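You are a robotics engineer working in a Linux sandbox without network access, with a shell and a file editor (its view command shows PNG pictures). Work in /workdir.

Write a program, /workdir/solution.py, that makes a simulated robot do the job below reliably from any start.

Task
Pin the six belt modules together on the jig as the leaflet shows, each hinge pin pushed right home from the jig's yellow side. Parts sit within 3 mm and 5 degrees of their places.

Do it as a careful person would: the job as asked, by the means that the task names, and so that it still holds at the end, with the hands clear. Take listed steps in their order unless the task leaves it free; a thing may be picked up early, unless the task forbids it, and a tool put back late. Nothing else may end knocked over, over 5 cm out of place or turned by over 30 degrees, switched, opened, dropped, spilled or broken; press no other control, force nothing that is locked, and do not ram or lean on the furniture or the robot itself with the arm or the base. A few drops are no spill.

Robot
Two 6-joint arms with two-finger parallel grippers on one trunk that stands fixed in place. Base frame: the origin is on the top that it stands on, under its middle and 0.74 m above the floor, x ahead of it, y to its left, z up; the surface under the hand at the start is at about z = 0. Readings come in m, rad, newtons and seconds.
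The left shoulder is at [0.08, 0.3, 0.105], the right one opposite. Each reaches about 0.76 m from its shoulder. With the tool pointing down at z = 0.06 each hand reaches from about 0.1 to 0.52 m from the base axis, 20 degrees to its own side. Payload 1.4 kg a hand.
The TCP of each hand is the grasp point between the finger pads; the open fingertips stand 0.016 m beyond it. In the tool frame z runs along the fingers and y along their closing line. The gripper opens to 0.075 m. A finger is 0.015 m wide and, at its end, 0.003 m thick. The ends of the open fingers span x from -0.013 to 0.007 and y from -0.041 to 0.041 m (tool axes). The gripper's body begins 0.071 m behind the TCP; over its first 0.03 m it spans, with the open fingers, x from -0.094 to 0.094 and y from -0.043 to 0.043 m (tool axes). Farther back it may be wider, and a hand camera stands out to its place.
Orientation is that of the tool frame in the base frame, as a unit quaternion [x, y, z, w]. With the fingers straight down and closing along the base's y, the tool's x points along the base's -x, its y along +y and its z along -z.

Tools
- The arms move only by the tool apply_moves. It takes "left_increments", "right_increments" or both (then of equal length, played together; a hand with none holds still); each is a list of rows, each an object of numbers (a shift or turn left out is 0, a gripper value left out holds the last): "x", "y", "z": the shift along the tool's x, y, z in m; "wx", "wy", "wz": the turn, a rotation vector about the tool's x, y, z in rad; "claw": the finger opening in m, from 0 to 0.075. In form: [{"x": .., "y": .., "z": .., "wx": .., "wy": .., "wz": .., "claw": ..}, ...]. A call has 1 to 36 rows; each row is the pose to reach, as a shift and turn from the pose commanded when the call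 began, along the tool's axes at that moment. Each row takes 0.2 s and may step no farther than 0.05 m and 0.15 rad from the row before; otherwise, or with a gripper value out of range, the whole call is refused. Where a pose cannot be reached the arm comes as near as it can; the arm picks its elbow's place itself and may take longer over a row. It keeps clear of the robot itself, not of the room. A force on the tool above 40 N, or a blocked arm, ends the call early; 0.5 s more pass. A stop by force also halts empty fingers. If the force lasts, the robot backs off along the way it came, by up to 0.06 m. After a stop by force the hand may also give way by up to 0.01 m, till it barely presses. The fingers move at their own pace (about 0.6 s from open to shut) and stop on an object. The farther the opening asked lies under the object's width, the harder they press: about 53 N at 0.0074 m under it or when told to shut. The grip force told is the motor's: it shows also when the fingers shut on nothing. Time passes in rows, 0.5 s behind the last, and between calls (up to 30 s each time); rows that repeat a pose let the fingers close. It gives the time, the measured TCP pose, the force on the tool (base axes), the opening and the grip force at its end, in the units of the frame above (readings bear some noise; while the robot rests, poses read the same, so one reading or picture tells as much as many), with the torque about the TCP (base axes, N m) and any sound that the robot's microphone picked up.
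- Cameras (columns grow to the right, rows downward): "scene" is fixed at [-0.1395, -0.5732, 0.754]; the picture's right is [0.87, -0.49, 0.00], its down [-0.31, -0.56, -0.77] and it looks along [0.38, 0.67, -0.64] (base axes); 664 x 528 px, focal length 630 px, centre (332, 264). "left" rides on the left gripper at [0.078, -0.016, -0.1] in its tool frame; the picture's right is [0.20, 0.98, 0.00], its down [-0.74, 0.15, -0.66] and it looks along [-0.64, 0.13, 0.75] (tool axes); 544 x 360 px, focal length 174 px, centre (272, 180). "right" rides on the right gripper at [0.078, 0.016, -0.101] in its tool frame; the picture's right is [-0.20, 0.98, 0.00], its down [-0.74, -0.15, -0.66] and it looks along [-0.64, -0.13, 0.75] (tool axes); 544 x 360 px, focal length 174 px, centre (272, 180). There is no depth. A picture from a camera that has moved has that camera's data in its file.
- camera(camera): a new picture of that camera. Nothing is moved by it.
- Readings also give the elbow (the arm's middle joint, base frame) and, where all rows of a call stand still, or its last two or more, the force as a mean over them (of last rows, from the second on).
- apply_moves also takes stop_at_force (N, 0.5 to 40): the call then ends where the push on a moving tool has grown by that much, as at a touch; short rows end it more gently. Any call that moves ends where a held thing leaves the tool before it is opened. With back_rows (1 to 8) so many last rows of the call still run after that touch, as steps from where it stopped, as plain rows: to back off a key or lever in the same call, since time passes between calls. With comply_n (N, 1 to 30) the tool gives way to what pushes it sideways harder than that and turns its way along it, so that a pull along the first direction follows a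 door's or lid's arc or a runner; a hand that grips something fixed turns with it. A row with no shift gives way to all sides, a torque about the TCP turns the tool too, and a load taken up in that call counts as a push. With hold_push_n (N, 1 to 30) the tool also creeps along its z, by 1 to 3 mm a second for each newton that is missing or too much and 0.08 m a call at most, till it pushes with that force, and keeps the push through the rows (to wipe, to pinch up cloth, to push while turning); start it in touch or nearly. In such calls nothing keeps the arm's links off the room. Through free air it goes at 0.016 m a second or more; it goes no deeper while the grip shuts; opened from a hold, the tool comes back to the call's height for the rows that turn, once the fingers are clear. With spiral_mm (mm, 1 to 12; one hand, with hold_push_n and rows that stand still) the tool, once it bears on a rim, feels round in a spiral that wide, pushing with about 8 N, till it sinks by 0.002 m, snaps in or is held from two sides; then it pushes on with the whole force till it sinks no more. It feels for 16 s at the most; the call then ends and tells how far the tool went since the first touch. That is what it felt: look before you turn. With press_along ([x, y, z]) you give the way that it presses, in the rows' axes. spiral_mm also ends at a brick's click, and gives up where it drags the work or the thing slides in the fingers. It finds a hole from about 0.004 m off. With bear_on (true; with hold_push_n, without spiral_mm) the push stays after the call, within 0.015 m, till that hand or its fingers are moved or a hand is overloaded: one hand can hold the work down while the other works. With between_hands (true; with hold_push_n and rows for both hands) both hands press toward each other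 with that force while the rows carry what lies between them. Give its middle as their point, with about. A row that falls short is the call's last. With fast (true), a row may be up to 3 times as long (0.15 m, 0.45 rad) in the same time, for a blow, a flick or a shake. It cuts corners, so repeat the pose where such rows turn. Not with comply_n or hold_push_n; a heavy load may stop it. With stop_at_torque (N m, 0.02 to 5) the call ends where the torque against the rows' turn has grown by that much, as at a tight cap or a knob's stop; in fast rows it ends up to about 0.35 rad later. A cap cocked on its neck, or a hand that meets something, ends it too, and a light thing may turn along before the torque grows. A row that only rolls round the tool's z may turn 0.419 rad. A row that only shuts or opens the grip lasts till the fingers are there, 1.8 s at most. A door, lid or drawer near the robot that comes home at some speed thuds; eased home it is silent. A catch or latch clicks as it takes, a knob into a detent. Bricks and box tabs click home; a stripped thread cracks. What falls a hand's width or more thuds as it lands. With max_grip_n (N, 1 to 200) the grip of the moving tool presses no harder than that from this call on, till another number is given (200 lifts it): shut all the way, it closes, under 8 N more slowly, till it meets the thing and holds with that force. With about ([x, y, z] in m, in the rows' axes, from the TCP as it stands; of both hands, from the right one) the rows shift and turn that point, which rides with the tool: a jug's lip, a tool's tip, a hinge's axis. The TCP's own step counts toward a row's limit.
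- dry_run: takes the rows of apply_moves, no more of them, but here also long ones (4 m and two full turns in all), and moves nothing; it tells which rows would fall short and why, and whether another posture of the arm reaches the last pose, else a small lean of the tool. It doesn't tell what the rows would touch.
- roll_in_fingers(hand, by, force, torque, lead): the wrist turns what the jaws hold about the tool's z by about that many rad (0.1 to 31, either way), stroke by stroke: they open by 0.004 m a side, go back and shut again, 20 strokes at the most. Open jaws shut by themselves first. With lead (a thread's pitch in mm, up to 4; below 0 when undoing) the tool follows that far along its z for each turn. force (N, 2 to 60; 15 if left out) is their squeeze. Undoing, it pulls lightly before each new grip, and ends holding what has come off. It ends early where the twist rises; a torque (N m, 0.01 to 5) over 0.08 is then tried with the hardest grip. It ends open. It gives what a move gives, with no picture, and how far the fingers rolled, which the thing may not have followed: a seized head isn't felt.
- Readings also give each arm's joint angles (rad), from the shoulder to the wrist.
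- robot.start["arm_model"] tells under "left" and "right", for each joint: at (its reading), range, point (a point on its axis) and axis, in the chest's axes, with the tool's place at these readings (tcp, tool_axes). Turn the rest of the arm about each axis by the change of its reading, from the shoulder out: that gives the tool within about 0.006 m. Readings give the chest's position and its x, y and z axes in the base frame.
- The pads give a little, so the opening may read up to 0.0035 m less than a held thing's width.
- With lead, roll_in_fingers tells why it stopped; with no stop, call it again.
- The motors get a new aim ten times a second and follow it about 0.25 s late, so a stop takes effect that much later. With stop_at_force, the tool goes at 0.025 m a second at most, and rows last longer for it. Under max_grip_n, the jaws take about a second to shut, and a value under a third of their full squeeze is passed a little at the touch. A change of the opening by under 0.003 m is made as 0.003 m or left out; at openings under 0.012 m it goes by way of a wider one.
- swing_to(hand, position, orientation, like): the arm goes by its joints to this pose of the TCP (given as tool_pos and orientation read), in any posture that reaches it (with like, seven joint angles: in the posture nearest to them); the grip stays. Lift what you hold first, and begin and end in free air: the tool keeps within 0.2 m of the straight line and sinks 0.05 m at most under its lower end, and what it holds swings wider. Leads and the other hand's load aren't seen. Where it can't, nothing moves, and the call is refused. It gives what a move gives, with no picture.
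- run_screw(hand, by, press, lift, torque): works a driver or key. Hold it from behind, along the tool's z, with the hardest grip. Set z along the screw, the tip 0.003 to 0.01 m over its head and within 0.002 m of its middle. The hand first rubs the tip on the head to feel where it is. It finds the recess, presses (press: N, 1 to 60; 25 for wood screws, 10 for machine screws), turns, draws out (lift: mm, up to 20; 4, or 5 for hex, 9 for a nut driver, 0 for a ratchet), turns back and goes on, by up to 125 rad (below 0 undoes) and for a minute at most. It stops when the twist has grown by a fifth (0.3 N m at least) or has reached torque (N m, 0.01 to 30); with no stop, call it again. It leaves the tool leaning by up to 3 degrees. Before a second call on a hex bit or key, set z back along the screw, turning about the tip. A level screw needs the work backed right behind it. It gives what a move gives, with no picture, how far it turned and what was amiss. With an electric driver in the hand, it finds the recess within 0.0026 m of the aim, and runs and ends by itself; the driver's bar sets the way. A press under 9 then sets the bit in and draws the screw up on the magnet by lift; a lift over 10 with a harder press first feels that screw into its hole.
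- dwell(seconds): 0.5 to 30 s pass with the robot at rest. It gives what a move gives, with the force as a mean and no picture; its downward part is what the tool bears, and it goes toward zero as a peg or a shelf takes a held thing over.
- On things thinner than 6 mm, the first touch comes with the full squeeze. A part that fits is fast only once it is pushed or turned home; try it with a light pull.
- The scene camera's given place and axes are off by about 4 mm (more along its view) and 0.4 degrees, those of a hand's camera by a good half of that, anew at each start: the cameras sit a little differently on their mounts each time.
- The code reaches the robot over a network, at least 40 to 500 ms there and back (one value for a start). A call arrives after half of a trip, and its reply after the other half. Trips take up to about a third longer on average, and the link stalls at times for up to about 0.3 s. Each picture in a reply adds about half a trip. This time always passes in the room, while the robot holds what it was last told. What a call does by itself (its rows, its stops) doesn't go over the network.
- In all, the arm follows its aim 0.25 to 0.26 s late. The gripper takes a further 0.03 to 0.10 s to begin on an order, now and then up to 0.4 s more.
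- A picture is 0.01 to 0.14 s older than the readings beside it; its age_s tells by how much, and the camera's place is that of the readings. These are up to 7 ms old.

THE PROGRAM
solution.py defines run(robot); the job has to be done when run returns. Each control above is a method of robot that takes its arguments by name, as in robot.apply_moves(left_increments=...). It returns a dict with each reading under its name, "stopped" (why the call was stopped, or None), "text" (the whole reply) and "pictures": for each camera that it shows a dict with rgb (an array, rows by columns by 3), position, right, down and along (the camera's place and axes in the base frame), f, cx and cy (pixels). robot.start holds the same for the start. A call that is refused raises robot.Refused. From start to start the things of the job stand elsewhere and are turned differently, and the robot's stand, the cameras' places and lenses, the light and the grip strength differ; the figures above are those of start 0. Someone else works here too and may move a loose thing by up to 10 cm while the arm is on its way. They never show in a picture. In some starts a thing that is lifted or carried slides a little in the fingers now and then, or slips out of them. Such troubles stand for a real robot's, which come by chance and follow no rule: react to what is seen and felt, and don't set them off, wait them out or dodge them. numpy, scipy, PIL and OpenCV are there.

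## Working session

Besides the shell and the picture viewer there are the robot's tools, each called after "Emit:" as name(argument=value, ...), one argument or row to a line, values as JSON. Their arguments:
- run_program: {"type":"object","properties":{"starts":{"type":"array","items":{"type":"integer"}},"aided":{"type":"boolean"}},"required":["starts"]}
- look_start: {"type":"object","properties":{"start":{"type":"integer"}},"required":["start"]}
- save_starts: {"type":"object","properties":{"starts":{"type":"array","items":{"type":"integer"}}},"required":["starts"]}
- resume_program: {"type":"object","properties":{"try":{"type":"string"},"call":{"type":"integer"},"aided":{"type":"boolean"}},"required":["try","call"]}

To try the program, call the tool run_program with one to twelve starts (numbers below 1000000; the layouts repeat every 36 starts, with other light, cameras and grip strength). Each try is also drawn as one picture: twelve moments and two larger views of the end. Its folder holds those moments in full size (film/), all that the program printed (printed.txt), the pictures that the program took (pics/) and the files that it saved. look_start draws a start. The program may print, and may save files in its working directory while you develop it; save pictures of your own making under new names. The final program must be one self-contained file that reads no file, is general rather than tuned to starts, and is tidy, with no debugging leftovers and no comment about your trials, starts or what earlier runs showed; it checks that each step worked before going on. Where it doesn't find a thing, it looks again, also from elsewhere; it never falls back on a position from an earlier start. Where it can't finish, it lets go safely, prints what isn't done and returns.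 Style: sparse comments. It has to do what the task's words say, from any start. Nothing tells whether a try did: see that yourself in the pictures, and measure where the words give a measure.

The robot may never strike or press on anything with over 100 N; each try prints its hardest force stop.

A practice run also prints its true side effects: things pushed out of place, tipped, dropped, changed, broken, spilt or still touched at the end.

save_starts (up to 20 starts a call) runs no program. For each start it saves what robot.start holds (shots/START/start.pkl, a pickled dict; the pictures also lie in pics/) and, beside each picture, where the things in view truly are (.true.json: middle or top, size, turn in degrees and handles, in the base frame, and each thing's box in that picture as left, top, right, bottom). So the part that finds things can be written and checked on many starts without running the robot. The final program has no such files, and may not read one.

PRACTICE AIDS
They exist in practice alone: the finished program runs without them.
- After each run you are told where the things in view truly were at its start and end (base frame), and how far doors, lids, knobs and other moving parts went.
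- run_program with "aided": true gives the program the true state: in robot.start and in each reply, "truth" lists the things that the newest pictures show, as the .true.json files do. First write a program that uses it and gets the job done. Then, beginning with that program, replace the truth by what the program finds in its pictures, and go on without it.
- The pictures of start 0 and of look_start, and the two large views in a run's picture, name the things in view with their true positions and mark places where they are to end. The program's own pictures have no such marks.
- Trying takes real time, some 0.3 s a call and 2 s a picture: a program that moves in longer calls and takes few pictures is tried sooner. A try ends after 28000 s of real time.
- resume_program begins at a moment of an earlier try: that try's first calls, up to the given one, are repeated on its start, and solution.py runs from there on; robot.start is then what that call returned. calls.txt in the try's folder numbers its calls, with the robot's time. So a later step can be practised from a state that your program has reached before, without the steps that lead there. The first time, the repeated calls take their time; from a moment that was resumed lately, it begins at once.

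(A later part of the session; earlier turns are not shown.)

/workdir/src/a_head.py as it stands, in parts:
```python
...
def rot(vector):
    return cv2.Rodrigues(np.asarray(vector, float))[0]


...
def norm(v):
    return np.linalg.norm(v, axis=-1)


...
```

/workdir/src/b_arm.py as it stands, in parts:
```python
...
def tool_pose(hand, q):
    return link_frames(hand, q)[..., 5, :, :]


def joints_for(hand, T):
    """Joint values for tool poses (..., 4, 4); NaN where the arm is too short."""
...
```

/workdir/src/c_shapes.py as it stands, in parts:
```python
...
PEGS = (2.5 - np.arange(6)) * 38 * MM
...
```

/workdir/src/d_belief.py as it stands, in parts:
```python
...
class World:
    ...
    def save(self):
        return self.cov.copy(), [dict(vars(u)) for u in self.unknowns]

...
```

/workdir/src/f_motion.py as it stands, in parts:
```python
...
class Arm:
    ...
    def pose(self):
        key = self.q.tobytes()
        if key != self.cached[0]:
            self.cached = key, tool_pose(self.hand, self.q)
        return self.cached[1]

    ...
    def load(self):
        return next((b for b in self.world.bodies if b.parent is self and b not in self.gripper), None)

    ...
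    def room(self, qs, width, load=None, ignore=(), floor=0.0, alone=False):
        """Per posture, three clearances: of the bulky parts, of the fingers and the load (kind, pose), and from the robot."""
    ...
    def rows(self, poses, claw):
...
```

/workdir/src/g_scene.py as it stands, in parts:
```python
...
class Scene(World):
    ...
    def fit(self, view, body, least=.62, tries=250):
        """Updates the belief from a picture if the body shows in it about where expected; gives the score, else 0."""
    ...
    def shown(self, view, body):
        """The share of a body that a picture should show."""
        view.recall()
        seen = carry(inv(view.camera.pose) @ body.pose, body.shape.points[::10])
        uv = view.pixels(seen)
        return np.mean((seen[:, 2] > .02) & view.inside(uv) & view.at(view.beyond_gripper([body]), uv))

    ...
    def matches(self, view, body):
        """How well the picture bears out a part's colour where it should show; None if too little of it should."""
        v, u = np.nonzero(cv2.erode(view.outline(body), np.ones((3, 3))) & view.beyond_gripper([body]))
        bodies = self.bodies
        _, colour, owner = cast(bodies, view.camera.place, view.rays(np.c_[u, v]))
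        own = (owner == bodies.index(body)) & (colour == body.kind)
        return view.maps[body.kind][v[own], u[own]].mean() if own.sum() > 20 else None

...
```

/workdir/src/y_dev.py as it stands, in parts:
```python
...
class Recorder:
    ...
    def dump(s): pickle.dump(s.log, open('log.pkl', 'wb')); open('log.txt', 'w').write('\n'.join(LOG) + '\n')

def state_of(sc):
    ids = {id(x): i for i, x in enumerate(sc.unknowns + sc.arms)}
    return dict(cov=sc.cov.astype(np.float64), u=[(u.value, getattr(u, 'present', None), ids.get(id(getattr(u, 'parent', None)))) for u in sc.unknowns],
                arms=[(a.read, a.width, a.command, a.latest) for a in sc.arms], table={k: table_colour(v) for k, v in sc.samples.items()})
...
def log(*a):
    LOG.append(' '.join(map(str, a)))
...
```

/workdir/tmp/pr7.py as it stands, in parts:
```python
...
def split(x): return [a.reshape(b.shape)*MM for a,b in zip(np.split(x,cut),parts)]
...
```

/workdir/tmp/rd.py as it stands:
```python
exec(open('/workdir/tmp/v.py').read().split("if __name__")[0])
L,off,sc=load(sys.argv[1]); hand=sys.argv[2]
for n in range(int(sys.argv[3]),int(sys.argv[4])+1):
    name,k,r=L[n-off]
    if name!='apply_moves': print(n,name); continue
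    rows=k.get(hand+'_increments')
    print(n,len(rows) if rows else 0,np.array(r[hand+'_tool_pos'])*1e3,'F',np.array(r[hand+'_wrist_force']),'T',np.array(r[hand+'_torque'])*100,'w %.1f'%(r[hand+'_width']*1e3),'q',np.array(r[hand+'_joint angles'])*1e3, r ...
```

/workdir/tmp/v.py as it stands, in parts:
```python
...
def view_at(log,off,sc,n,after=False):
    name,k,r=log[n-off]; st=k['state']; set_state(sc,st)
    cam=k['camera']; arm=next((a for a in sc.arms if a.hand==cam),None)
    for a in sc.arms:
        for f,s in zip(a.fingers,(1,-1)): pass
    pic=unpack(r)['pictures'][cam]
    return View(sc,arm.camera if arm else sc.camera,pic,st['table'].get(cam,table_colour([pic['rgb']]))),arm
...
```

```bash
cd /workdir; cat > tmp/s4.py <<'E'
import pickle,sys,numpy as np
np.set_printoptions(precision=1,suppress=True,linewidth=220)
L=pickle.load(open(f'runs/{sys.argv[1]}/log.pkl','rb')); y=float(sys.argv[2]); last=None
for n in range(int(sys.argv[3]),int(sys.argv[4])+1):
    name,k,r=L[n]
    if name!='camera': continue
    s=' | '.join('%s %s %d %d %s'%(t['name'][:5],np.array(t['centre'])*1e3,t['yaw'],t['tilt'],t['foot_top_z']) for t in sorted(r.get('truth',[]),key=lambda t:-t['centre'][1]) if t['centre'][2]>.025 and abs(t['centre'][1]-y)<.045 and t['name']!='leaflet')
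    if s!=last: print(n,s)
    last=s
E
python tmp/s4.py 043_start496 -0.162 50 610 | cut -c1-260
```

```text
50 fligh [ 206. -143.   77.] 90 2 [0.054, 0.1]
52 fligh [ 205. -143.   76.] 90 2 [0.053, 0.099]
57 fligh [ 205. -143.   58.] 90 0 [0.036, 0.08]
69 belt  [ 215. -154.   98.] 91 3 [0.088, 0.108] | fligh [ 180. -158.   65.] 95 56 [0.021, 0.109]
71 belt  [ 204. -179.   60.] 90 20 [0.043, 0.077]
73 belt  [ 206. -178.   61.] 90 20 [0.044, 0.078]
81 belt  [ 204. -179.   60.] 90 20 [0.044, 0.077]
83 belt  [ 207. -175.   61.] 90 20 [0.044, 0.078]
85 belt  [ 206. -178.   61.] 90 20 [0.044, 0.077]
87 belt  [ 205. -177.   61.] 90 20 [0.044, 0.078]
95 belt  [ 204. -178.   61.] 90 20 [0.044, 0.078]
97 belt  [ 205. -178.   61.] 90 20 [0.044, 0.078]
99 belt  [ 206. -178.   61.] 90 20 [0.044, 0.077]
107 belt  [ 204. -179.   60.] 89 19 [0.043, 0.077]
109 belt  [ 205. -177.   61.] 90 19 [0.044, 0.077]
117 belt  [ 204. -180.   61.] 90 19 [0.045, 0.077]
121 
138 belt  [ 204. -194.  103.] 90 1 [0.095, 0.112]
140 belt  [ 204. -182.   62.] 90 1 [0.054, 0.071]
142 belt  [ 205. -182.   63.] 89 1 [0.054, 0.071]
144 belt  [ 205. -181.   64.] 90 6 [0.053, 0.074]
146 belt  [ 205. -181.   62.] 90 0 [0.054, 0.071]
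151 belt  [ 205. -181.   44.] 90 0 [0.036, 0.052]
196 belt  [  65. -143.   65.] 62 0 [0.057, 0.073] | belt  [ 205. -181.   44.] 90 0 [0.036, 0.052]
198 belt  [ 205. -181.   44.] 90 0 [0.036, 0.052]
390 belt  [ 205. -181.   44.] 90 0 [0.036, 0.052] | hinge [ 141. -201.   62.] -91 25 [0.053, 0.07]
392 belt  [ 205. -181.   44.] 90 0 [0.036, 0.052] | hinge [ 138. -200.   43.] -90 25 [0.035, 0.051]
400 belt  [ 205. -181.   44.] 91 0 [0.036, 0.052] | hinge [ 169. -200.   44.] -90 25 [0.036, 0.052]
403 belt  [ 205. -181.   44.] 91 0 [0.036, 0.052] | hinge [ 169. -200.   43.] -91 23 [0.033, 0.053]
427 belt  [ 205. -181.   44.] 92 0 [0.036, 0.052] | hinge [ 200. -200.   44.] -89 23 [0.036, 0.052]
441 hinge [ 141. -165.   62.] -92 33 [0.053, 0.072] | belt  [ 205. -181.   44.] 92 0 [0.036, 0.052] | hinge [ 200. -200.   44.] -89 23 [0.036, 0.052]
443 hinge [ 139. -163.   43.] -91 33 [0.034, 0.051] | belt  [ 205. -181.   44.] 92 0 [0.036, 0.052] | hinge [ 200. -200.   44.] -89 23 [0.036, 0.052]
447 hinge [ 146. -162.   42.] -90 33 [0.033, 0.051] | belt  [ 205. -181.   44.] 90 0 [0.036, 0.052] | hinge [ 200. -200.   44.] -90 24 [0.036, 0.052]
450 hinge [ 140. -163.   43.] -91 33 [0.034, 0.051] | belt  [ 205. -181.   44.] 90 0 [0.036, 0.052] | hinge [ 200. -200.   44.] -90 23 [0.036, 0.052]
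455 hinge [ 147. -163.   41.] -90 33 [0.032, 0.05] | belt  [ 205. -181.   44.] 90 0 [0.036, 0.052] | hinge [ 200. -200.   44.] -90 23 [0.036, 0.052]
458 hinge [ 140. -163.   45.] -91 33 [0.036, 0.054] | belt  [ 205. -181.   44.] 90 0 [0.036, 0.052] | hinge [ 200. -200.   44.] -90 23 [0.036, 0.052]
463 hinge [ 147. -163.   43.] -90 33 [0.034, 0.053] | belt  [ 205. -181.   44.] 90 0 [0.036, 0.052] | hinge [ 200. -200.   44.] -90 23 [0.036, 0.052]
466 hinge [ 140. -164.   41.] -91 33 [0.032, 0.05] | belt  [ 205. -181.   44.] 90 0 [0.036, 0.052] | hinge [ 200. -200.   44.] -90 23 [0.036, 0.052]
468 hinge [ 139. -163.   41.] -91 33 [0.033, 0.05] | belt  [ 205. -181.   44.] 90 0 [0.036, 0.052] | hinge [ 200. -200.   44.] -90 23 [0.036, 0.052]
473 hinge [ 147. -163.   39.] -90 33 [0.03, 0.048] | belt  [ 205. -181.   44.] 90 0 [0.036, 0.052] | hinge [ 200. -200.   44.] -90 23 [0.036, 0.052]
481 belt  [ 205. -181.   44.] 90 0 [0.036, 0.052] | hinge [ 200. -200.   44.] -90 23 [0.036, 0.052]
497 hinge [ 142. -164.   62.] -92 59 [0.053, 0.071] | belt  [ 205. -181.   44.] 90 0 [0.036, 0.052] | hinge [ 200. -200.   44.] -90 23 [0.036, 0.052]
499 hinge [ 139. -162.   44.] -91 59 [0.035, 0.052] | belt  [ 205. -181.   44.] 90 0 [0.036, 0.052] | hinge [ 200. -200.   44.] -90 23 [0.036, 0.052]
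504 hinge [ 148. -163.   45.] -88 60 [0.036, 0.054] | belt  [ 205. -181.   44.] 90 0 [0.036, 0.052] | hinge [ 200. -200.   44.] -90 23 [0.036, 0.052]
507 hinge [ 139. -163.   44.] -91 60 [0.035, 0.052] | belt  [ 205. -181.   44.] 90 0 [0.036, 0.052] | hinge [ 200. -200.   44.] -90 23 [0.036, 0.052]
513 hinge [ 150. -164.   43.] -87 60 [0.034, 0.052] | belt  [ 205. -181.   44.] 90 0 [0.036, 0.052] | hinge [ 200. -200.   44.] -90 23 [0.036, 0.052]
516 hinge [ 139. -163.   45.] -91 60 [0.037, 0.054] | belt  [ 205. -181.   44.] 90 0 [0.036, 0.052] | hinge [ 200. -200.   44.] -90 22 [0.036, 0.052]
527 hinge [ 178. -162.   46.] -91 60 [0.037, 0.054] | belt  [ 205. -181.   45.] 89 2 [0.036, 0.054] | hinge [ 200. -200.   44.] -90 23 [0.036, 0.052]
530 hinge [ 178. -162.   43.] -96 65 [0.033, 0.053] | belt  [ 205. -181.   44.] 90 0 [0.036, 0.052] | hinge [ 200. -200.   44.] -90 24 [0.036, 0.052]
547 hinge [ 210. -162.   44.] -93 67 [0.036, 0.051] | belt  [ 205. -181.   44.] 88 0 [0.036, 0.052] | hinge [ 199. -200.   44.] -91 24 [0.036, 0.052]
570 hinge [ 210. -162.   44.] -93 67 [0.036, 0.051] | hinge [ 138. -162.   61.] -91 35 [0.052, 0.07] | belt  [ 205. -181.   44.] 88 0 [0.036, 0.052] | hinge [ 199. -200.   44.] -91 24 [0.036, 0.052]
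572 hinge [ 210. -162.   44.] -93 67 [0.036, 0.051] | hinge [ 138. -162.   44.] -91 35 [0.035, 0.052] | belt  [ 205. -181.   44.] 88 0 [0.036, 0.052] | hinge [ 199. -200.   44.] -91 24 [0.036, 0.052]
576 hinge [ 210. -162.   44.] -95 67 [0.035, 0.053] | hinge [ 142. -162.   42.] -89 35 [0.033, 0.051] | belt  [ 205. -181.   44.] 87 0 [0.036, 0.052] | hinge [ 199. -200.   44.] -92 23 [0.036, 0.052]
579 hinge [ 210. -162.   44.] -92 67 [0.036, 0.052] | hinge [ 140. -162.   44.] -91 35 [0.035, 0.053] | belt  [ 205. -181.   44.] 88 0 [0.036, 0.052] | hinge [ 199. -200.   44.] -91 24 [0.036, 0.052]
581 hinge [ 210. -162.   44.] -92 67 [0.036, 0.052] | hinge [ 138. -162.   44.] -90 35 [0.035, 0.053] | belt  [ 205. -181.   44.] 88 0 [0.036, 0.052] | hinge [ 199. -200.   44.] -91 24 [0.036, 0.052]
585 hinge [ 210. -162.   44.] -94 67 [0.035, 0.052] | hinge [ 142. -163.   43.] -89 35 [0.033, 0.052] | belt  [ 205. -181.   44.] 88 0 [0.036, 0.052] | hinge [ 199. -200.   44.] -92 23 [0.036, 0.052]
588 hinge [ 210. -162.   44.] -92 67 [0.036, 0.052] | hinge [ 139. -164.   45.] -91 35 [0.037, 0.054] | belt  [ 205. -181.   44.] 88 0 [0.036, 0.052] | hinge [ 199. -200.   44.] -91 25 [0.036, 0.052]
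590 hinge [ 210. -162.   44.] -92 67 [0.036, 0.052] | hinge [ 138. -162.   46.] -90 35 [0.037, 0.054] | belt  [ 205. -181.   44.] 88 0 [0.036, 0.052] | hinge [ 199. -200.   44.] -91 25 [0.036, 0.052]
594 hinge [ 210. -162.   44.] -93 67 [0.035, 0.052] | hinge [ 142. -163.   44.] -89 35 [0.035, 0.053] | belt  [ 205. -181.   44.] 88 0 [0.036, 0.052] | hinge [ 199. -200.   44.] -92 24 [0.036, 0.052]
597 hinge [ 210. -162.   44.] -92 67 [0.036, 0.051] | hinge [ 138. -163.   42.] -90 35 [0.033, 0.051] | belt  [ 205. -181.   44.] 88 0 [0.036, 0.052] | hinge [ 199. -200.   44.] -91 25 [0.036, 0.052]
601 hinge [ 210. -162.   44.] -95 67 [0.035, 0.053] | hinge [ 142. -162.   41.] -89 35 [0.032, 0.05] | belt  [ 205. -181.   44.] 88 0 [0.036, 0.052] | hinge [ 199. -200.   44.] -92 25 [0.036, 0.052]
605 hinge [ 165. -126.  155.] -98 32 [0.132, 0.178] | hinge [ 210. -162.   44.] -92 67 [0.036, 0.052] | belt  [ 205. -181.   44.] 88 0 [0.036, 0.052] | hinge [ 199. -200.   44.] -91 26 [0.036, 0.052]
607 hinge [ 215. -148.  128.] -123 17 [0.116, 0.141] | hinge [ 210. -162.   44.] -92 67 [0.036, 0.052] | belt  [ 205. -181.   44.] 88 0 [0.036, 0.052] | hinge [ 199. -200.   44.] -91 26 [0.036, 0.052]
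609 hinge [ 210. -162.   44.] -92 67 [0.036, 0.052] | belt  [ 205. -181.   44.] 88 0 [0.036, 0.052] | hinge [ 199. -200.   44.] -91 26 [0.036, 0.052]
```

```bash
cd /workdir; cat tmp/v.py | head -40; python tmp/v.py 043_start496 61 63 67 69 71 81; python tmp/rd.py 043_start496 left 58 71 | cut -c1-200
```

```text
"""v.py run n1 n2 ... : pictures of these calls with the belief BEFORE (state) drawn in; -c crop"""
exec(open('/workdir/tmp/lib.py').read())
exec(open('/workdir/src/y_dev.py').read().split('_view = Scene.view')[0])
def load(run):
    log=pickle.load(open(f'/workdir/runs/{run}/log.pkl','rb'))
    calls=open(f'/workdir/runs/{run}/calls.txt').read().split('\n')
    last=int([c for c in calls if c[:1].isdigit()][-1].split()[0])
    off=last-(len(log)-1) if 'ck_' in ''.join(glob.glob(f'/workdir/runs/{run}/*')) and not open(f'/workdir/runs/{run}/solution.py').read().count('RESUME = None') else 0
    class R: start=unpack(log[0][2])
    return log,off,Scene(R)
def view_at(log,off,sc,n,after=False):
    name,k,r=log[n-off]; st=k['state']; set_state(sc,st)
    cam=k['camera']; arm=next((a for a in sc.arms if a.hand==cam),None)
    for a in sc.arms:
        for f,s in zip(a.fingers,(1,-1)): pass
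    pic=unpack(r)['pictures'][cam]
    return View(sc,arm.camera if arm else sc.camera,pic,st['table'].get(cam,table_colour([pic['rgb']]))),arm
if __name__=='__main__':
    a=[x for x in sys.argv[1:] if x[0]!='-']; fl=[x for x in sys.argv[1:] if x[0]=='-']
    log,off,sc=load(a[0]); ims=[]
    for n in map(int,a[1:]):
        v,arm=view_at(log,off,sc,n)
        if '-f' in fl:
            if arm and arm.load: sc.fit(v,arm.load)
            for b in (sc.jig,sc.rack):
                if sc.shown(v,b)>.3: sc.fit(v,b)
        s=5 if '-c' in fl else 2
        im=overlay(v,[] if '-n' in fl else [b for b in sc.bodies if b.kind not in('leaflet','palm') and sc.shown(v,b)>.05],s)
        if '-c' in fl:
            c=(v.project(carry(arm.pose,[[0,0,.01]]))[0]).astype(int)
            im=im[max(c[1]-75,0)*s:(c[1]+45)*s,(c[0]-80)*s:(c[0]+80)*s]
        cv2.putText(im,str(n),(5,20),0,.7,(0,255,255),2); ims.append(im)
    tile(ims,min(2,len(ims)) if len(ims)<5 else 3,(800,600) if len(ims)<5 else (600,450))
58 0 [329.5 430.1 250.8] F [ 0.6 -0.4  0.1] T [ 1. -1. -5.] w 75.0 q [-431.  -12.    0. 1335. 1391. 1597.  -26.] 
59 0 [329.3 430.5 250.8] F [1.4 0.1 0.7] T [-1.  2.  2.] w 75.0 q [-433.  -12.    0. 1335. 1391. 1597.  -26.] 
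60 15 [373.8 191.4  70.8] F [-3.3  0.7 -0.3] T [3. 8. 2.] w 71.1 q [ 391.   56.    0. 1995.  714. 1803.  461.] 
61 camera
62 16 [396.7 191.4  37.2] F [ 0.   0.  -0.2] T [ 1. -1.  1.] w 71.1 q [ 368.  166.    0. 2014.  572. 1801.  445.] 
63 camera
64 3 [397.  191.2  19.1] F [ 0.7 -0.6  0.2] T [ 4.  1. -1.] w 71.1 q [ 368.  190.    0. 2063.  494. 1803.  445.] 
65 4 [396.4 191.1  18.4] F [-0.6  0.2 -1.1] T [-3.  0. -2.] w 54.1 q [ 370.  194.    0. 2061.  497. 1805.  447.] 
66 7 [379.9 189.   72.1] F [-2.7  1.8 -2.5] T [-3. -6.  0.] w 53.6 q [ 396.   75.    0. 1970.  716. 1815.  468.] 
67 camera
68 22 [ 214.7 -148.7  126.3] F [0.7 2.5 2.8] T [ 8. -2.  5.] w 53.6 q [1215.  360.    0. 1482.  663. 1419. -332.] 
69 camera
70 16 [ 206.  -176.8   91.6] F [ 0.7 -1.1 -0.8] T [-1.  1. -2.] w 53.6 q [1246.  480.    0. 1443.  597. 1405. -312.] 
71 camera
```

View /workdir/tmp/a.png

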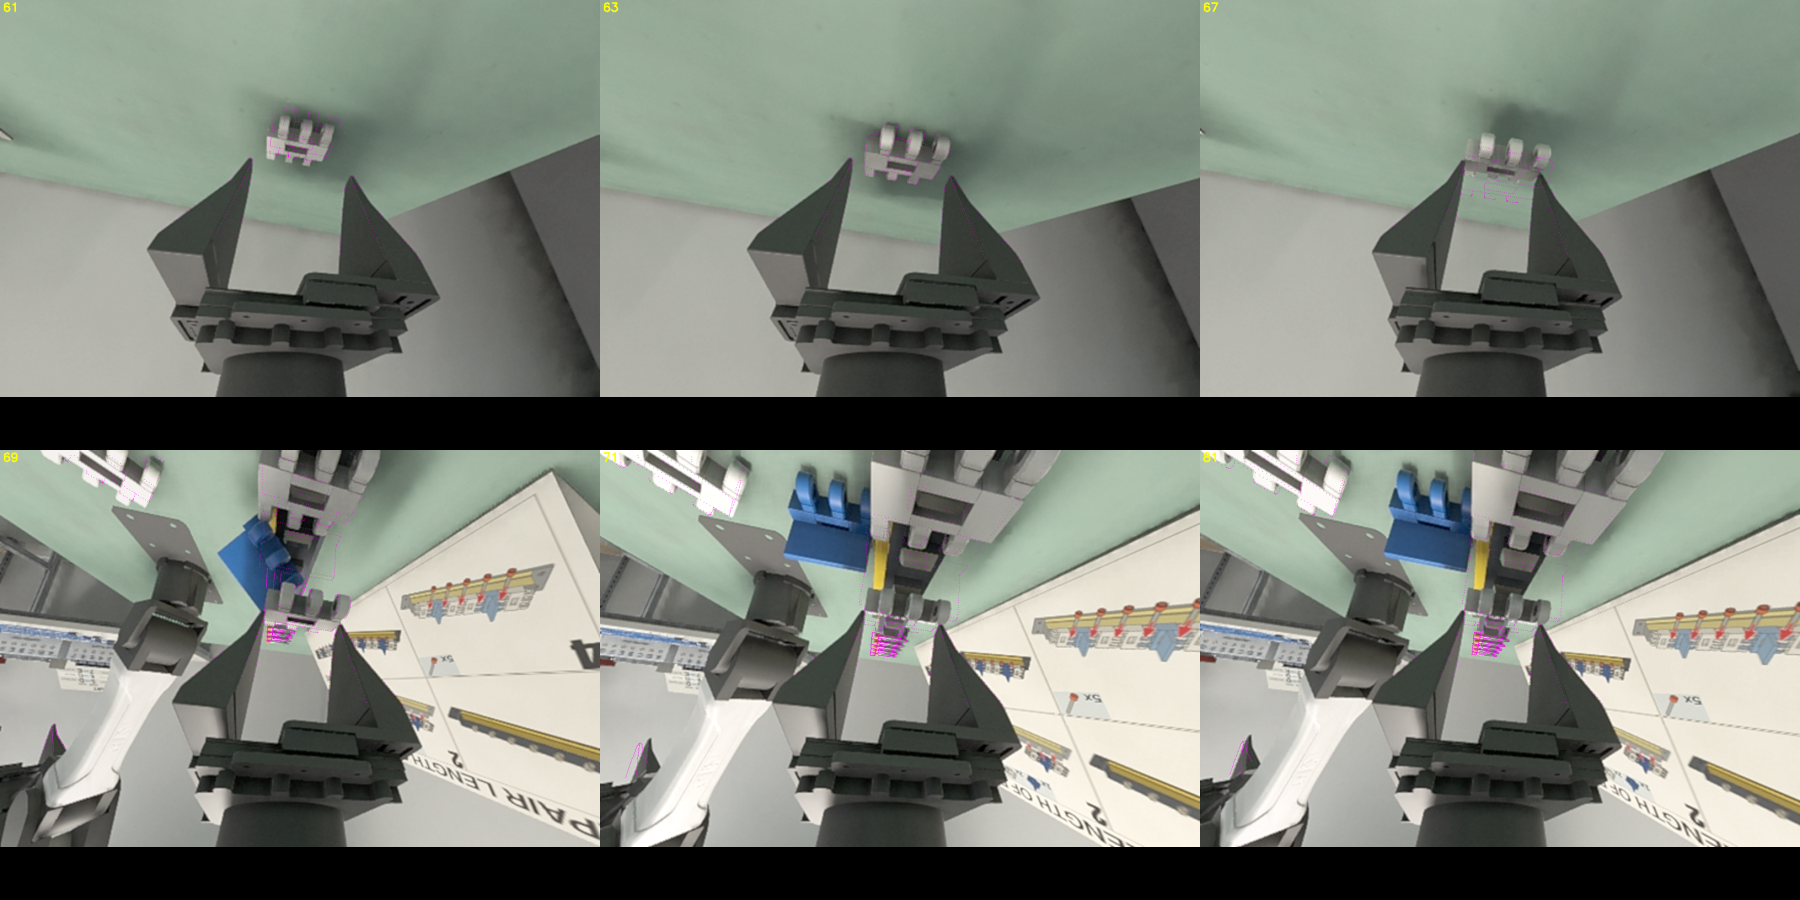

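```bash
cd /workdir; nproc; python tmp/v.py 043_start496 63 67 69 71 -c -f; sed -n '/def shown/,/def survey/p' src/g_scene.py | head -90
```

```text
2
    def shown(self, view, body):
        """The share of a body that a picture should show."""
        view.recall()
        seen = carry(inv(view.camera.pose) @ body.pose, body.shape.points[::10])
        uv = view.pixels(seen)
        return np.mean((seen[:, 2] > .02) & view.inside(uv) & view.at(view.beyond_gripper([body]), uv))

    def screened(self, view, load):
        """The share of a part in the hand that lies behind things on the table or before an arm."""
        points = carry(load.pose, load.shape.points[::5])
        things, sights = [body for body in self.bodies if not isinstance(body.parent, Arm)], points - view.camera.place
        behind = cast(things, view.camera.place, unit(sights))[0] < norm(sights) - 12 * MM
        return np.mean(behind | ~view.at(view.open, view.project(points)))

    def blobs(self, views, colour, height, least):
        for view in views:
            view.recall()
            for place, area, table in view.blobs(colour, height, least):
                if table > (.5 if colour == WHITE else .2) and not (self.leaflet.present and self.behind_leaflet(view, place)):
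                    yield view, place, area

    def behind_leaflet(self, view, place):
        sight = place - view.camera.place
        return cast([self.leaflet], view.camera.place, unit(sight)[None])[0][0] < norm(sight)

    def nearest_blobs(self, views, colour, height, least):
        """The nearest patch of each picture, those seen largest first."""
        blobs = [max(found, key=lambda blob: -norm(blob[1] - view.camera.place))
                 for view in views for found in [list(self.blobs([view], colour, height, least))] if found]
        return sorted(blobs, key=lambda blob: norm(blob[1] - blob[0].camera.place) / blob[0].focal ** .5)

    def find_jig(self, views):
        guesses = [(view, level(place[0] + 22 * MM, place[1] + y, 0))
                   for view, place, _ in self.nearest_blobs(views, YELLOW, 12 * MM, 1200 * MM ** 2)[:4] for y in HINGES]
        first = self.best(self.jig, guesses, [12 * MM, 15 * MM, 0, 0, 0, .04], .7, 800)
        if first:
            self.confirm(self.jig, views, first)

    def find_rack(self, views):
        for pin, cradle in zip(self.pins, CRADLES):
            pin.put(pose(cradle), CRADLED, self.rack)
        guesses = [(view, pose(place - cradle - HEAD_MIDDLE * X))
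                   for view, place, _ in self.nearest_blobs(views, ORANGE, CRADLES[0, 2], 60 * MM ** 2)[:4] for cradle in CRADLES]
        first = self.best(self.rack, guesses, [6 * MM, 6 * MM, 0, 0, 0, .04], .7, 600)
        if first:
            self.confirm(self.rack, views, first)
        for pin in self.pins:
            pin.present = self.rack.present

    def find_leaflet(self, views):
        """By its foot: paper above, table in front and beyond the ends."""
        along = np.linspace(-.2, .2, 21)
        paper = [(.41 * z, y, z) for y in along for z in (.006, .014)]
        table = [(x, y, 0) for y in along for x in (-.007, -.02)]
        ends = [[(x, side * y, 0) for y in (.22, .235) for x in (-.005, .003)] for side in (1, -1)]
        sides = [[(.41 * z, side * y, z) for y in (.19, .203) for z in (.01, .03)] for side in (1, -1)]
        parts = [(paper, WHITE, 3), (table, TABLE, 3)] + [(p, TABLE, 1) for p in ends] + [(p, WHITE, 1) for p in sides]
        centre, size = np.array([.42, self.jig.place[1], 0]), np.array([.2, .35, .6])
        for blur, cells in ((3, (41, 29, 17)), (1, (11, 21, 11))):
            grid = centre + size * np.stack(np.meshgrid(*(np.linspace(-1, 1, n) for n in cells)), -1).reshape(-1, 3)
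            poses = np.tile(pose(), (len(grid), 1, 1))
            poses[:, :2, 3], poses[:, :3, :3] = grid[:, :2], Rotation.from_rotvec(grid[:, 2:] * Z).as_matrix()
            sums = np.zeros((len(parts), 2, len(grid)))
            for view in views:
                view.recall()
                free, eye = view.beyond_gripper(), inv(view.camera.pose)
                for total, (points, colour, _) in zip(sums, parts):
                    seen = carry(np.float32(eye @ poses), np.float32(points))
                    uv = view.pixels(seen)
                    weight = (seen[..., 2] > .05) * view.inside(uv) * view.at(free, uv) / np.maximum(norm(seen), .3) ** 2
                    total += (weight * view.at(view.soft(blur), uv, colour)).mean(1), weight.mean(1)
            score = np.average(np.log((sums[:, 0] + .4) / (sums[:, 1] + 1)), 0, [part[2] for part in parts])
            centre, size = grid[score.argmax()], 2.5 * size / np.array(cells) * [1, 2, 1]
        if np.exp(score.max()) > .6:
            self.leaflet.put(level(*centre[:2], 0, centre[2]), np.zeros(6))

    def elbow_room(self, places, but=None):
        """How far places are from the nearest known thing."""
        things = [(b.shape, b.pose) for b in self.bodies if b is not but and not isinstance(b.parent, Arm)]
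        return nearness(things, places, .1, table=False)

    def spare(self, place, but=None):
        return self.elbow_room(np.array([[*place[:2], 12 * MM]]), but)[0] > 8 * MM

    def find_module(self, module, views):
        """Looks for a module of this colour that isn't accounted for, the nearest first."""
        module.present = False
        blobs = [blob for blob in self.blobs(views, module.kind, 14 * MM, 450 * MM ** 2) if blob[2] < 9000 * MM ** 2]
        blobs.sort(key=lambda blob: norm(blob[1] - blob[0].camera.place) / blob[0].focal)
        for view, place, _ in blobs:
```

View /workdir/tmp/a.png

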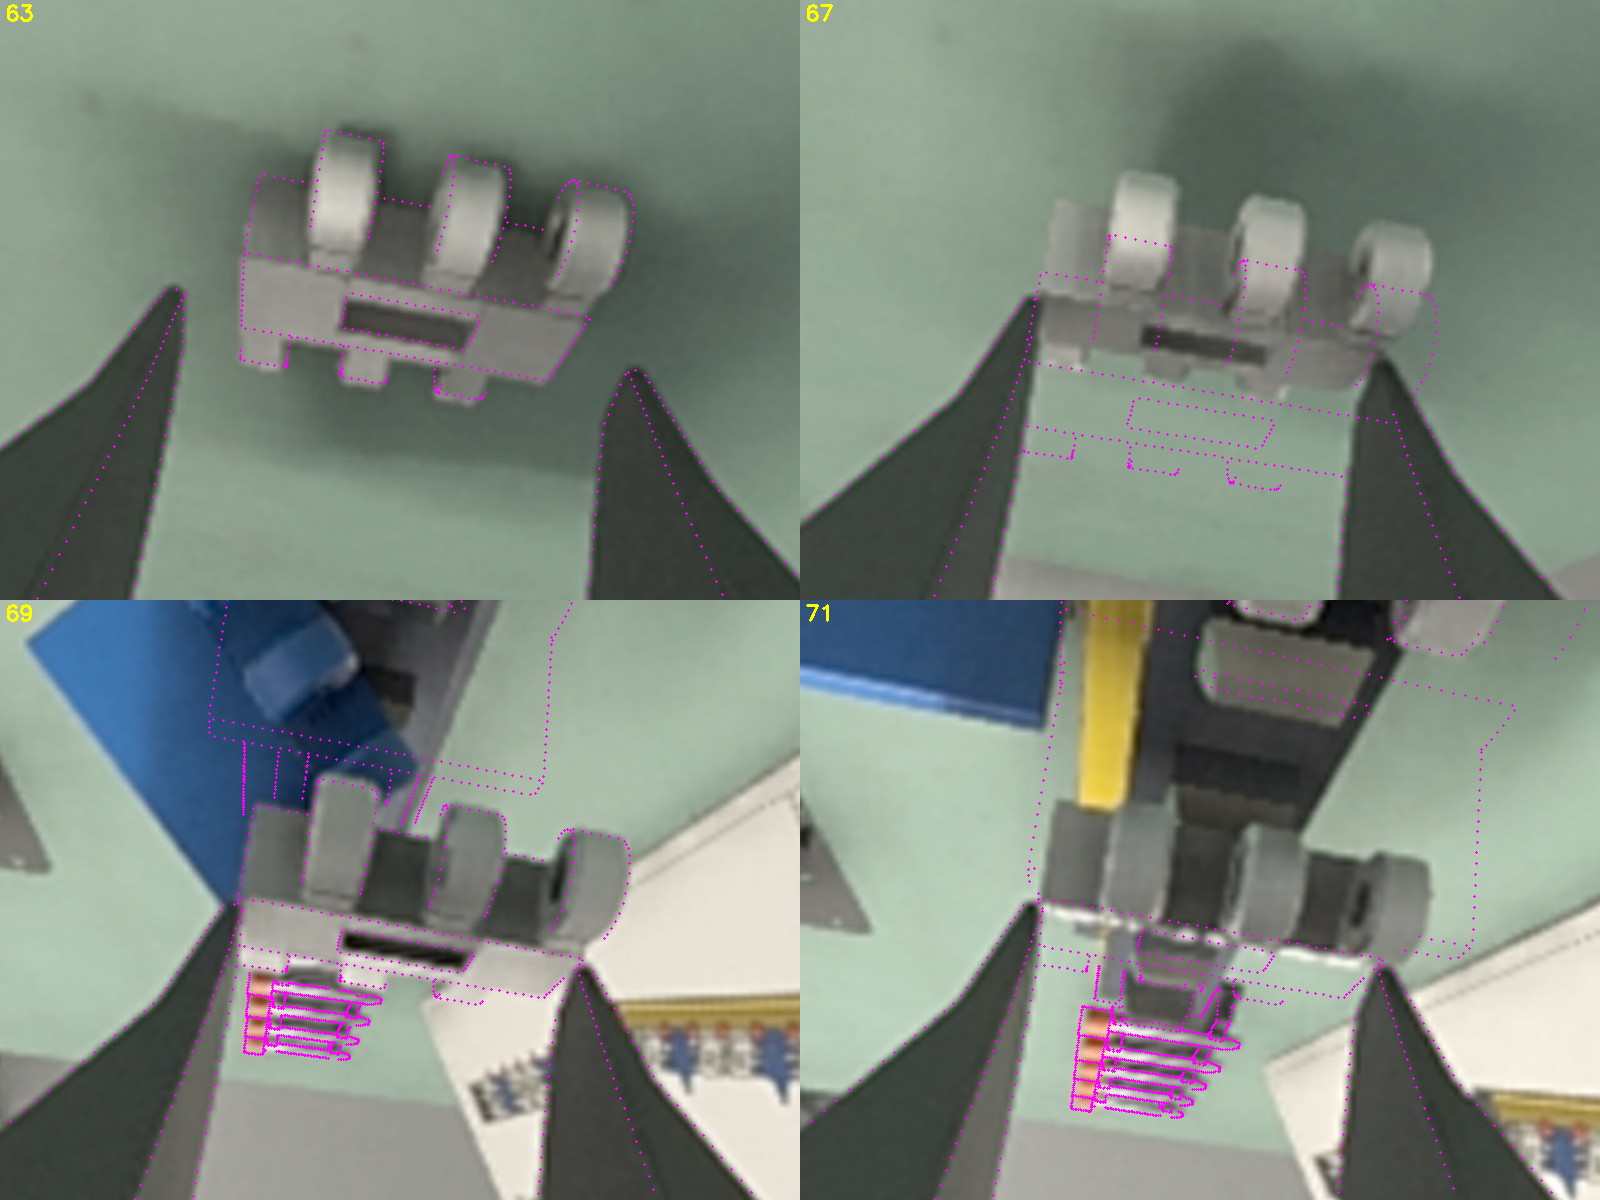

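```bash
cd /workdir; sed -n '/def matches/,/def shown/p' src/g_scene.py | head -30; sed -n '/def find_module/,$p' src/g_scene.py
```

```text
    def matches(self, view, body):
        """How well the picture bears out a part's colour where it should show; None if too little of it should."""
        v, u = np.nonzero(cv2.erode(view.outline(body), np.ones((3, 3))) & view.beyond_gripper([body]))
        bodies = self.bodies
        _, colour, owner = cast(bodies, view.camera.place, view.rays(np.c_[u, v]))
        own = (owner == bodies.index(body)) & (colour == body.kind)
        return view.maps[body.kind][v[own], u[own]].mean() if own.sum() > 20 else None

    @property
    def lost(self):
        return [body for body in (self.jig, self.rack, *self.modules, *self.pins) if not body.present]

    def survey(self, views):
        for body, find in ((self.jig, self.find_jig), (self.rack, self.find_rack), (self.leaflet, self.find_leaflet)):
            if self.jig.present != (body is self.jig) and not body.present:
                find(views)
        for parts, find in ((self.modules, self.find_module), (self.pins, self.find_pin)):
            for part in parts:
                if not part.present and self.rack.present:
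                    find(part, views)
        self.now()

    def look_around(self, headings, reach):
        views = []
        for arm in self.arms:
            for heading in headings:
                with contextlib.suppress(Trouble, StopIteration):
                    q = next(filter(arm.indoors, (lookout(heading, reach + more) for more in (0, .12, .24))))
                    self.make_way(arm)
                    arm.go(arm.route(q, OPEN), BRISK, None if arm.load else OPEN)
    def find_module(self, module, views):
        """Looks for a module of this colour that isn't accounted for, the nearest first."""
        module.present = False
        blobs = [blob for blob in self.blobs(views, module.kind, 14 * MM, 450 * MM ** 2) if blob[2] < 9000 * MM ** 2]
        blobs.sort(key=lambda blob: norm(blob[1] - blob[0].camera.place) / blob[0].focal)
        for view, place, _ in blobs:
            if self.spare(place):
                guesses = [(view, level(*place[:2], MODULE_HALF_HEIGHT, yaw)) for yaw in np.arange(6) * np.pi / 6]
                if self.best(module, guesses, LYING * [.4, .4, 1, 1, 1, 1], .63) and self.spare(module.place, module):
                    return True
                module.present = False
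        return False

    def stray_heads(self, views):
        """Orange patches that no known pin accounts for, as (view, eye, direction), the closest looks first."""
        heads, sights = [head_of(pin.pose) for pin in self.pins if pin.present], []
        for view, place, _ in self.blobs(views, ORANGE, HEAD_RADIUS, 40 * MM ** 2):
            eye = view.camera.place
            if all(norm(np.cross(head - eye, unit(place - eye))) > 9 * MM for head in heads):
                sights.append((norm(place - eye) / view.focal, view, eye, unit(place - eye)))
        return [sight[1:] for sight in sorted(sights, key=lambda sight: sight[0])]

    def unhindered(self, poses):
        """Whether a pin's shaft has room at these poses."""
        things = [(b.shape, b.pose) for b in self.bodies if not isinstance(b.parent, Arm)]
        return nearness(things, carry(poses, np.outer(np.linspace(-15, 30, 10) * MM, X)), .01).min(-1) > 1.7 * MM

    def heads(self, views):
        """Places of stray heads that two pictures agree on, each with those pictures."""
        found = []
        for (first, eye, ray), (second, other_eye, other_ray) in itertools.combinations(self.stray_heads(views)[:8], 2):
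            across = np.cross(ray, other_ray)
            if first is not second and norm(across) > .25:
                near, _, miss = np.linalg.solve(np.c_[ray, -other_ray, unit(across)], other_eye - eye)
                head = eye + near * ray + miss / 2 * unit(across)
                if abs(miss) < 6 * MM and -.004 < head[2] < .09 and all(norm(head - place) > 8 * MM for place, _ in found):
                    found.append((head, (second, first)))
        return found

    def lairs(self, pin, head):
        """Puts a pin in turn in each way that it could lie with its head here, and tells how likely that way is."""
        for n in range(len(HINGES)):
            out, *aside = carry(inv(self.hinge(n)), head) - HEAD_MIDDLE * X
            if self.on_jig(self.modules, PEGS[n]) and -ENTRY < out < 5 * MM and norm(aside) < 5 * MM - out / 2.5:
                self.hang(pin, n, -out, np.arctan2(-aside[1], 6 * MM - out) * (out < -30 * MM))
                yield .2
        for cradle in CRADLES:
            if norm(head_of(self.rack.pose @ pose(cradle)) - head) < 8 * MM:
                pin.put(pose(cradle), CRADLED, self.rack)
                yield .08
        for yaw in degrees(0, 350, 10):
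            flat = lying([*head[:2], HEAD_RADIUS], yaw, PIN_SLOPE)
            if fits := head[2] < 11 * MM and self.unhindered(flat):
                pin.put(flat, [2 * MM, 3.5 * MM, .2 * MM, 0, .003, .08])
                yield .04
            slants = np.array([lying([*head[:2], max(head[2], 7 * MM)], yaw, pitch) for pitch in np.arange(-1.3, 1, .02)])
            slants = slants[self.unhindered(slants)]
            if len(slants) and (head[2] > 8 * MM or not fits):
                pin.put(slants[-1], [2 * MM, 3.5 * MM, 4 * MM, 0, .1, .08])
                yield 0

    def find_pin(self, pin, views):
        pin.present = False
        for head, pair in self.heads(views):
            saved, least, winner = self.save(), .5, None
            for favour in self.lairs(pin, head):
                scores = []
                for view in pair:
                    view.recall()
                    scores.append(Fit(view, [pin]).run(150))
                if np.mean(scores) + favour > least:
                    least, winner = np.mean(scores) + favour, self.save()
                self.restore(saved)
            log('   pin?', head * 1e3, round(least, 2))
            if winner:
                self.restore(winner)
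                log('   found pin', pin.place * 1e3, pin.pose[:3, 0] * 100, pin.parent and pin.parent.kind)
                return

    def matches(self, view, body):
        """How well the picture bears out a part's colour where it should show; None if too little of it should."""
        v, u = np.nonzero(cv2.erode(view.outline(body), np.ones((3, 3))) & view.beyond_gripper([body]))
        bodies = self.bodies
        _, colour, owner = cast(bodies, view.camera.place, view.rays(np.c_[u, v]))
        own = (owner == bodies.index(body)) & (colour == body.kind)
        return view.maps[body.kind][v[own], u[own]].mean() if own.sum() > 20 else None

    @property
    def lost(self):
        return [body for body in (self.jig, self.rack, *self.modules, *self.pins) if not body.present]

    def survey(self, views):
        for body, find in ((self.jig, self.find_jig), (self.rack, self.find_rack), (self.leaflet, self.find_leaflet)):
            if self.jig.present != (body is self.jig) and not body.present:
                find(views)
        for parts, find in ((self.modules, self.find_module), (self.pins, self.find_pin)):
            for part in parts:
                if not part.present and self.rack.present:
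                    find(part, views)
        self.now()

    def look_around(self, headings, reach):
        views = []
        for arm in self.arms:
            for heading in headings:
                with contextlib.suppress(Trouble, StopIteration):
                    q = next(filter(arm.indoors, (lookout(heading, reach + more) for more in (0, .12, .24))))
                    self.make_way(arm)
                    arm.go(arm.route(q, OPEN), BRISK, None if arm.load else OPEN)
                    views.append(self.view(arm))
                    Fit(views[-1], arm.fingers).run()
        self.make_way(None)
        views.append(self.view())
        self.survey(views)
        return views
```

```bash
cd /workdir; cat > tmp/s5.py <<'E'
exec(open('/workdir/tmp/v.py').read().split("if __name__")[0])
out=[]
step=int(sys.argv[1])
for run in sys.argv[2:]:
    L,off,sc=load(run); rows=[]
    ns=[n for n,(name,k,r) in enumerate(L) if name=='camera' and k['camera']!='scene' and n>20]
    for n in ns[::step]:
        v,arm=view_at(L,off,sc,n)
        if sc.shown(v,sc.jig)<.3 : continue
        t=time.time(); s=sc.fit(v,sc.jig,.45); t1=time.time()
        if not s: continue
        for m in sc.modules:
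            if m.present and m.parent is sc.jig:
                sh=sc.shown(v,m)
                if sh>.5:
                    x=sc.matches(v,m)
                    if x is not None: rows.append((run,n,m.kind,int(np.argmin(abs(PEGS-m.value[1,3]))),round(sh,2),round(float(x),2),round(s,2),round(norm(m.place-v.camera.place),2)))
    a=np.array([r[5] for r in rows]); print(run,len(rows),np.round(np.percentile(a,[0,1,5,25,50]),2).tolist(),'fit %.2f match %.2f'%(t1-t,time.time()-t1),flush=True)
    print('    ',[r[1:] for r in sorted(rows,key=lambda r:r[5])[:8]])
    out+=rows
pickle.dump(out,open(f'/workdir/tmp/s5_{sys.argv[2]}.pkl','wb'))
E
(timeout 550 python tmp/s5.py 2 043_start496 043_start468 043_start504 043_start471 043_start487 043_start494 > tmp/o1.txt 2>&1 &) ; timeout 550 python tmp/s5.py 2 $(ls runs | grep '^037' | head -7) > tmp/o2.txt 2>&1; sleep 5; cat tmp/o1.txt tmp/o2.txt | sed 's/np.float64//g'
```

```text
043_start496 239 [0.0, 0.0, 0.0, 0.73, 0.89] fit 6.97 match 0.02
     [(71, 2, 1, (0.92), 0.0, (0.51), (0.13)), (81, 2, 1, (0.92), 0.0, (0.56), (0.13)), (85, 2, 1, (0.92), 0.0, (0.57), (0.13)), (95, 2, 1, (0.91), 0.0, (0.56), (0.13)), (99, 2, 1, (0.91), 0.0, (0.55), (0.13)), (109, 2, 1, (0.91), 0.0, (0.56), (0.13)), (132, 2, 1, (0.59), 0.0, (0.49), (0.11)), (153, 2, 1, (1.0), 0.0, (0.67), (0.22))]
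043_start468 155 [0.39, 0.54, 0.67, 0.87, 0.93] fit 0.52 match 0.08
037_start294 109 [0.74, 0.78, 0.84, 0.91, 0.94] fit 0.39 match 0.06
     [(101, 1, 2, (0.98), 0.74, (0.82), (0.12)), (105, 1, 2, (0.99), 0.78, (0.84), (0.12)), (62, 1, 0, (0.96), 0.8, (0.88), (0.13)), (109, 1, 2, (1.0), 0.81, (0.88), (0.12)), (58, 1, 0, (0.92), 0.82, (0.85), (0.12)), (178, 1, 3, (0.51), 0.83, (0.93), (0.28)), (158, 1, 0, (1.0), 0.85, (0.89), (0.36)), (303, 1, 0, (1.0), 0.85, (0.91), (0.21))]
037_start336 138 [0.82, 0.83, 0.87, 0.92, 0.94] fit 0.47 match 0.08
     [(50, 1, 0, (0.93), 0.82, (0.87), (0.13)), (63, 1, 0, (1.0), 0.82, (0.85), (0.24)), (121, 1, 0, (0.75), 0.85, (0.88), (0.18)), (207, 1, 3, (0.51), 0.85, (0.86), (0.19)), (383, 2, 4, (0.58), 0.85, (0.88), (0.27)), (57, 1, 0, (1.0), 0.87, (0.89), (0.16)), (184, 1, 3, (0.67), 0.87, (0.9), (0.28)), (347, 2, 1, (0.75), 0.87, (0.88), (0.21))]
037_start337 128 [0.72, 0.78, 0.82, 0.89, 0.94] fit 0.59 match 0.06
     [(346, 1, 0, (0.55), 0.72, (0.87), (0.21)), (266, 1, 5, (0.94), 0.77, (0.91), (0.3)), (274, 1, 5, (1.0), 0.81, (0.89), (0.32)), (325, 1, 5, (1.0), 0.81, (0.88), (0.26)), (167, 1, 0, (1.0), 0.82, (0.89), (0.28)), (181, 1, 5, (0.51), 0.82, (0.89), (0.21)), (181, 1, 0, (1.0), 0.82, (0.89), (0.26)), (181, 1, 3, (1.0), 0.82, (0.89), (0.22))]
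037_start339 128 [0.82, 0.85, 0.9, 0.94, 0.96] fit 2.06 match 0.06
     [(323, 2, 4, (0.53), 0.82, (0.83), (0.21)), (200, 1, 3, (0.65), 0.84, (0.88), (0.28)), (343, 1, 3, (0.79), 0.86, (0.76), (0.43)), (394, 2, 1, (0.74), 0.86, (0.82), (0.32)), (150, 1, 5, (0.92), 0.89, (0.85), (0.14)), (328, 1, 3, (0.76), 0.89, (0.84), (0.2)), (237, 2, 1, (0.82), 0.9, (0.81), (0.19)), (374, 1, 3, (1.0), 0.9, (0.84), (0.18))]
037_start340 106 [0.69, 0.71, 0.84, 0.91, 0.93] fit 1.87 match 0.07
     [(212, 1, 3, (0.53), 0.69, (0.89), (0.19)), (109, 1, 3, (0.58), 0.71, (0.89), (0.22)), (164, 1, 3, (0.56), 0.72, (0.89), (0.18)), (90, 1, 2, (0.94), 0.84, (0.8), (0.12)), (246, 2, 1, (0.76), 0.84, (0.85), (0.23)), (250, 2, 1, (0.75), 0.84, (0.84), (0.23)), (311, 2, 1, (0.6), 0.85, (0.86), (0.2)), (212, 1, 2, (0.93), 0.86, (0.89), (0.19))]
037_start341 136 [0.74, 0.75, 0.82, 0.91, 0.94] fit 0.49 match 0.06
     [(282, 1, 3, (0.52), 0.74, (0.87), (0.21)), (204, 1, 3, (1.0), 0.75, (0.92), (0.28)), (157, 1, 3, (1.0), 0.76, (0.91), (0.25)), (338, 1, 3, (1.0), 0.8, (0.86), (0.18)), (359, 1, 5, (1.0), 0.8, (0.9), (0.34)), (162, 1, 3, (1.0), 0.82, (0.9), (0.27)), (229, 1, 3, (1.0), 0.82, (0.87), (0.23)), (387, 1, 5, (0.78), 0.82, (0.9), (0.2))]
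037_start342 128 [0.74, 0.76, 0.89, 0.94, 0.96] fit 0.67 match 0.07
     [(373, 1, 3, (0.76), 0.74, (0.88), (0.43)), (382, 1, 3, (0.67), 0.75, (0.87), (0.43)), (377, 1, 5, (0.71), 0.78, (0.89), (0.34)), (382, 1, 5, (1.0), 0.84, (0.87), (0.36)), (373, 1, 5, (1.0), 0.86, (0.88), (0.36)), (121, 1, 3, (0.93), 0.89, (0.81), (0.12)), (419, 1, 0, (1.0), 0.89, (0.87), (0.24)), (423, 1, 5, (1.0), 0.9, (0.9), (0.22))]
```

```bash
cd /workdir; cat tmp/o1.txt | sed 's/np.float64//g' | cut -c1-330; cat > tmp/s6.py <<'E'
exec(open('/workdir/tmp/v.py').read().split("if __name__")[0])
L,off,sc=load('043_start496'); arm=sc.arms[0]
v,_=view_at(L,off,sc,69); st=sc.save()
cmd0=L[67][1]['state']['arms'][0][2]
rows=L[68][1]['left_increments']
Ts=np.array([cmd0@pose([r['x'],r['y'],r['z']],rot(np.array([r['wx'],r['wy'],r['wz']]))) for r in rows])
def show():
    qs=joints_for('left',Ts)+arm.offset; ld=arm.load
    R=arm.room(qs,arm.width,(ld.kind,ld.value),floor=-1)
    for q,r in list(zip(qs,R.T))[-10:]: print((tool_pose('left',q)@ld.value)[:3,3]*1e3,r*1e3)
show(); print('play',arm.play.value*1e3,'bias',arm.bias.value*1e3)
sc.fit(v,sc.jig,.4); print('after'); show(); print('play',arm.play.value*1e3,'bias',arm.bias.value*1e3); print(arm.load.pose[:3,3]*1e3)
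E
python tmp/s6.py
```

```text
043_start496 239 [0.0, 0.0, 0.0, 0.73, 0.89] fit 6.97 match 0.02
     [(71, 2, 1, (0.92), 0.0, (0.51), (0.13)), (81, 2, 1, (0.92), 0.0, (0.56), (0.13)), (85, 2, 1, (0.92), 0.0, (0.57), (0.13)), (95, 2, 1, (0.91), 0.0, (0.56), (0.13)), (99, 2, 1, (0.91), 0.0, (0.55), (0.13)), (109, 2, 1, (0.91), 0.0, (0.56), (0.13)), (132, 2, 1, (0.59), 0.0, (0.49), (0.11)), (153, 2, 1, (1.0), 0.0, (0.67), (0.
043_start468 155 [0.39, 0.54, 0.67, 0.87, 0.93] fit 0.52 match 0.08
     [(169, 1, 3, (0.93), 0.39, (0.81), (0.24)), (169, 1, 5, (0.82), 0.52, (0.81), (0.17)), (175, 1, 3, (1.0), 0.56, (0.84), (0.25)), (169, 2, 1, (0.58), 0.63, (0.81), (0.31)), (196, 1, 2, (1.0), 0.64, (0.71), (0.08)), (238, 1, 0, (1.0), 0.64, (0.75), (0.17)), (175, 1, 0, (1.0), 0.65, (0.84), (0.36)), (156, 1, 5, (1.0), 0.66, (0
043_start504 164 [0.7, 0.73, 0.82, 0.92, 0.95] fit 0.21 match 0.02
     [(181, 1, 5, (0.82), 0.7, (0.83), (0.16)), (239, 1, 0, (1.0), 0.7, (0.8), (0.17)), (176, 1, 3, (1.0), 0.74, (0.89), (0.25)), (160, 1, 3, (0.88), 0.77, (0.88), (0.23)), (205, 1, 2, (1.0), 0.78, (0.73), (0.09)), (94, 1, 0, (1.0), 0.79, (0.84), (0.43)), (205, 1, 0, (0.92), 0.8, (0.73), (0.12)), (168, 1, 3, (1.0), 0.82, (0.89),
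043_start471 149 [0.55, 0.6, 0.8, 0.89, 0.94] fit 0.24 match 0.04
[319.2 -46.2  77.5] [ 64.5  45.6 193.6]
[306.3 -64.6  79.8] [ 74.1  57.4 190.8]
[292.3 -82.5  82.1] [ 85.3  37.5 185.2]
[277.1 -99.8  84.5] [ 97.8  26.1 172.5]
[ 260.9 -116.6   86.9] [111.8   3.8 151.9]
[ 243.7 -132.7   89.4] [127.1   2.3 130.2]
[ 225.4 -148.1   91.9] [132.    5.3 107.4]
[ 213.8 -156.8   93.3] [131.8   6.2  93.9]
[ 207.8 -160.8   94. ] [131.8   7.5  87.1]
[ 207.8 -160.8   94. ] [131.8   7.5  87.1]
play [-0.   0.2  0.4  0.6 -0.2 -0.1] bias [-17.5   3.3  -9.3  20.6 -28.   30.3]
after
[321.2 -44.7  71.4] [ 59.5  43.2 193.6]
[308.4 -63.1  73.7] [ 69.   51.5 190.8]
[294.5 -81.1  75.9] [ 80.   35.  185.2]
[279.5 -98.6  78.2] [ 92.4  24.9 172.5]
[ 263.4 -115.5   80.5] [106.2   6.4 151.9]
[ 246.2 -131.7   82.8] [121.4  -1.7 131.3]
[ 228.  -147.2   85.1] [127.3   2.5 109.3]
[ 216.5 -156.    86.5] [127.1  -0.6  95.4]
[ 210.6 -160.1   87.1] [127.1   0.9  88.5]
[ 210.6 -160.1   87.1] [127.1   0.9  88.5]
play [-1.7  6.7  4.1  1.2  3.4  4.4] bias [-20.8  12.6 -14.5  19.9 -29.3  27.4]
[ 219.6 -156.6   96.1]
```

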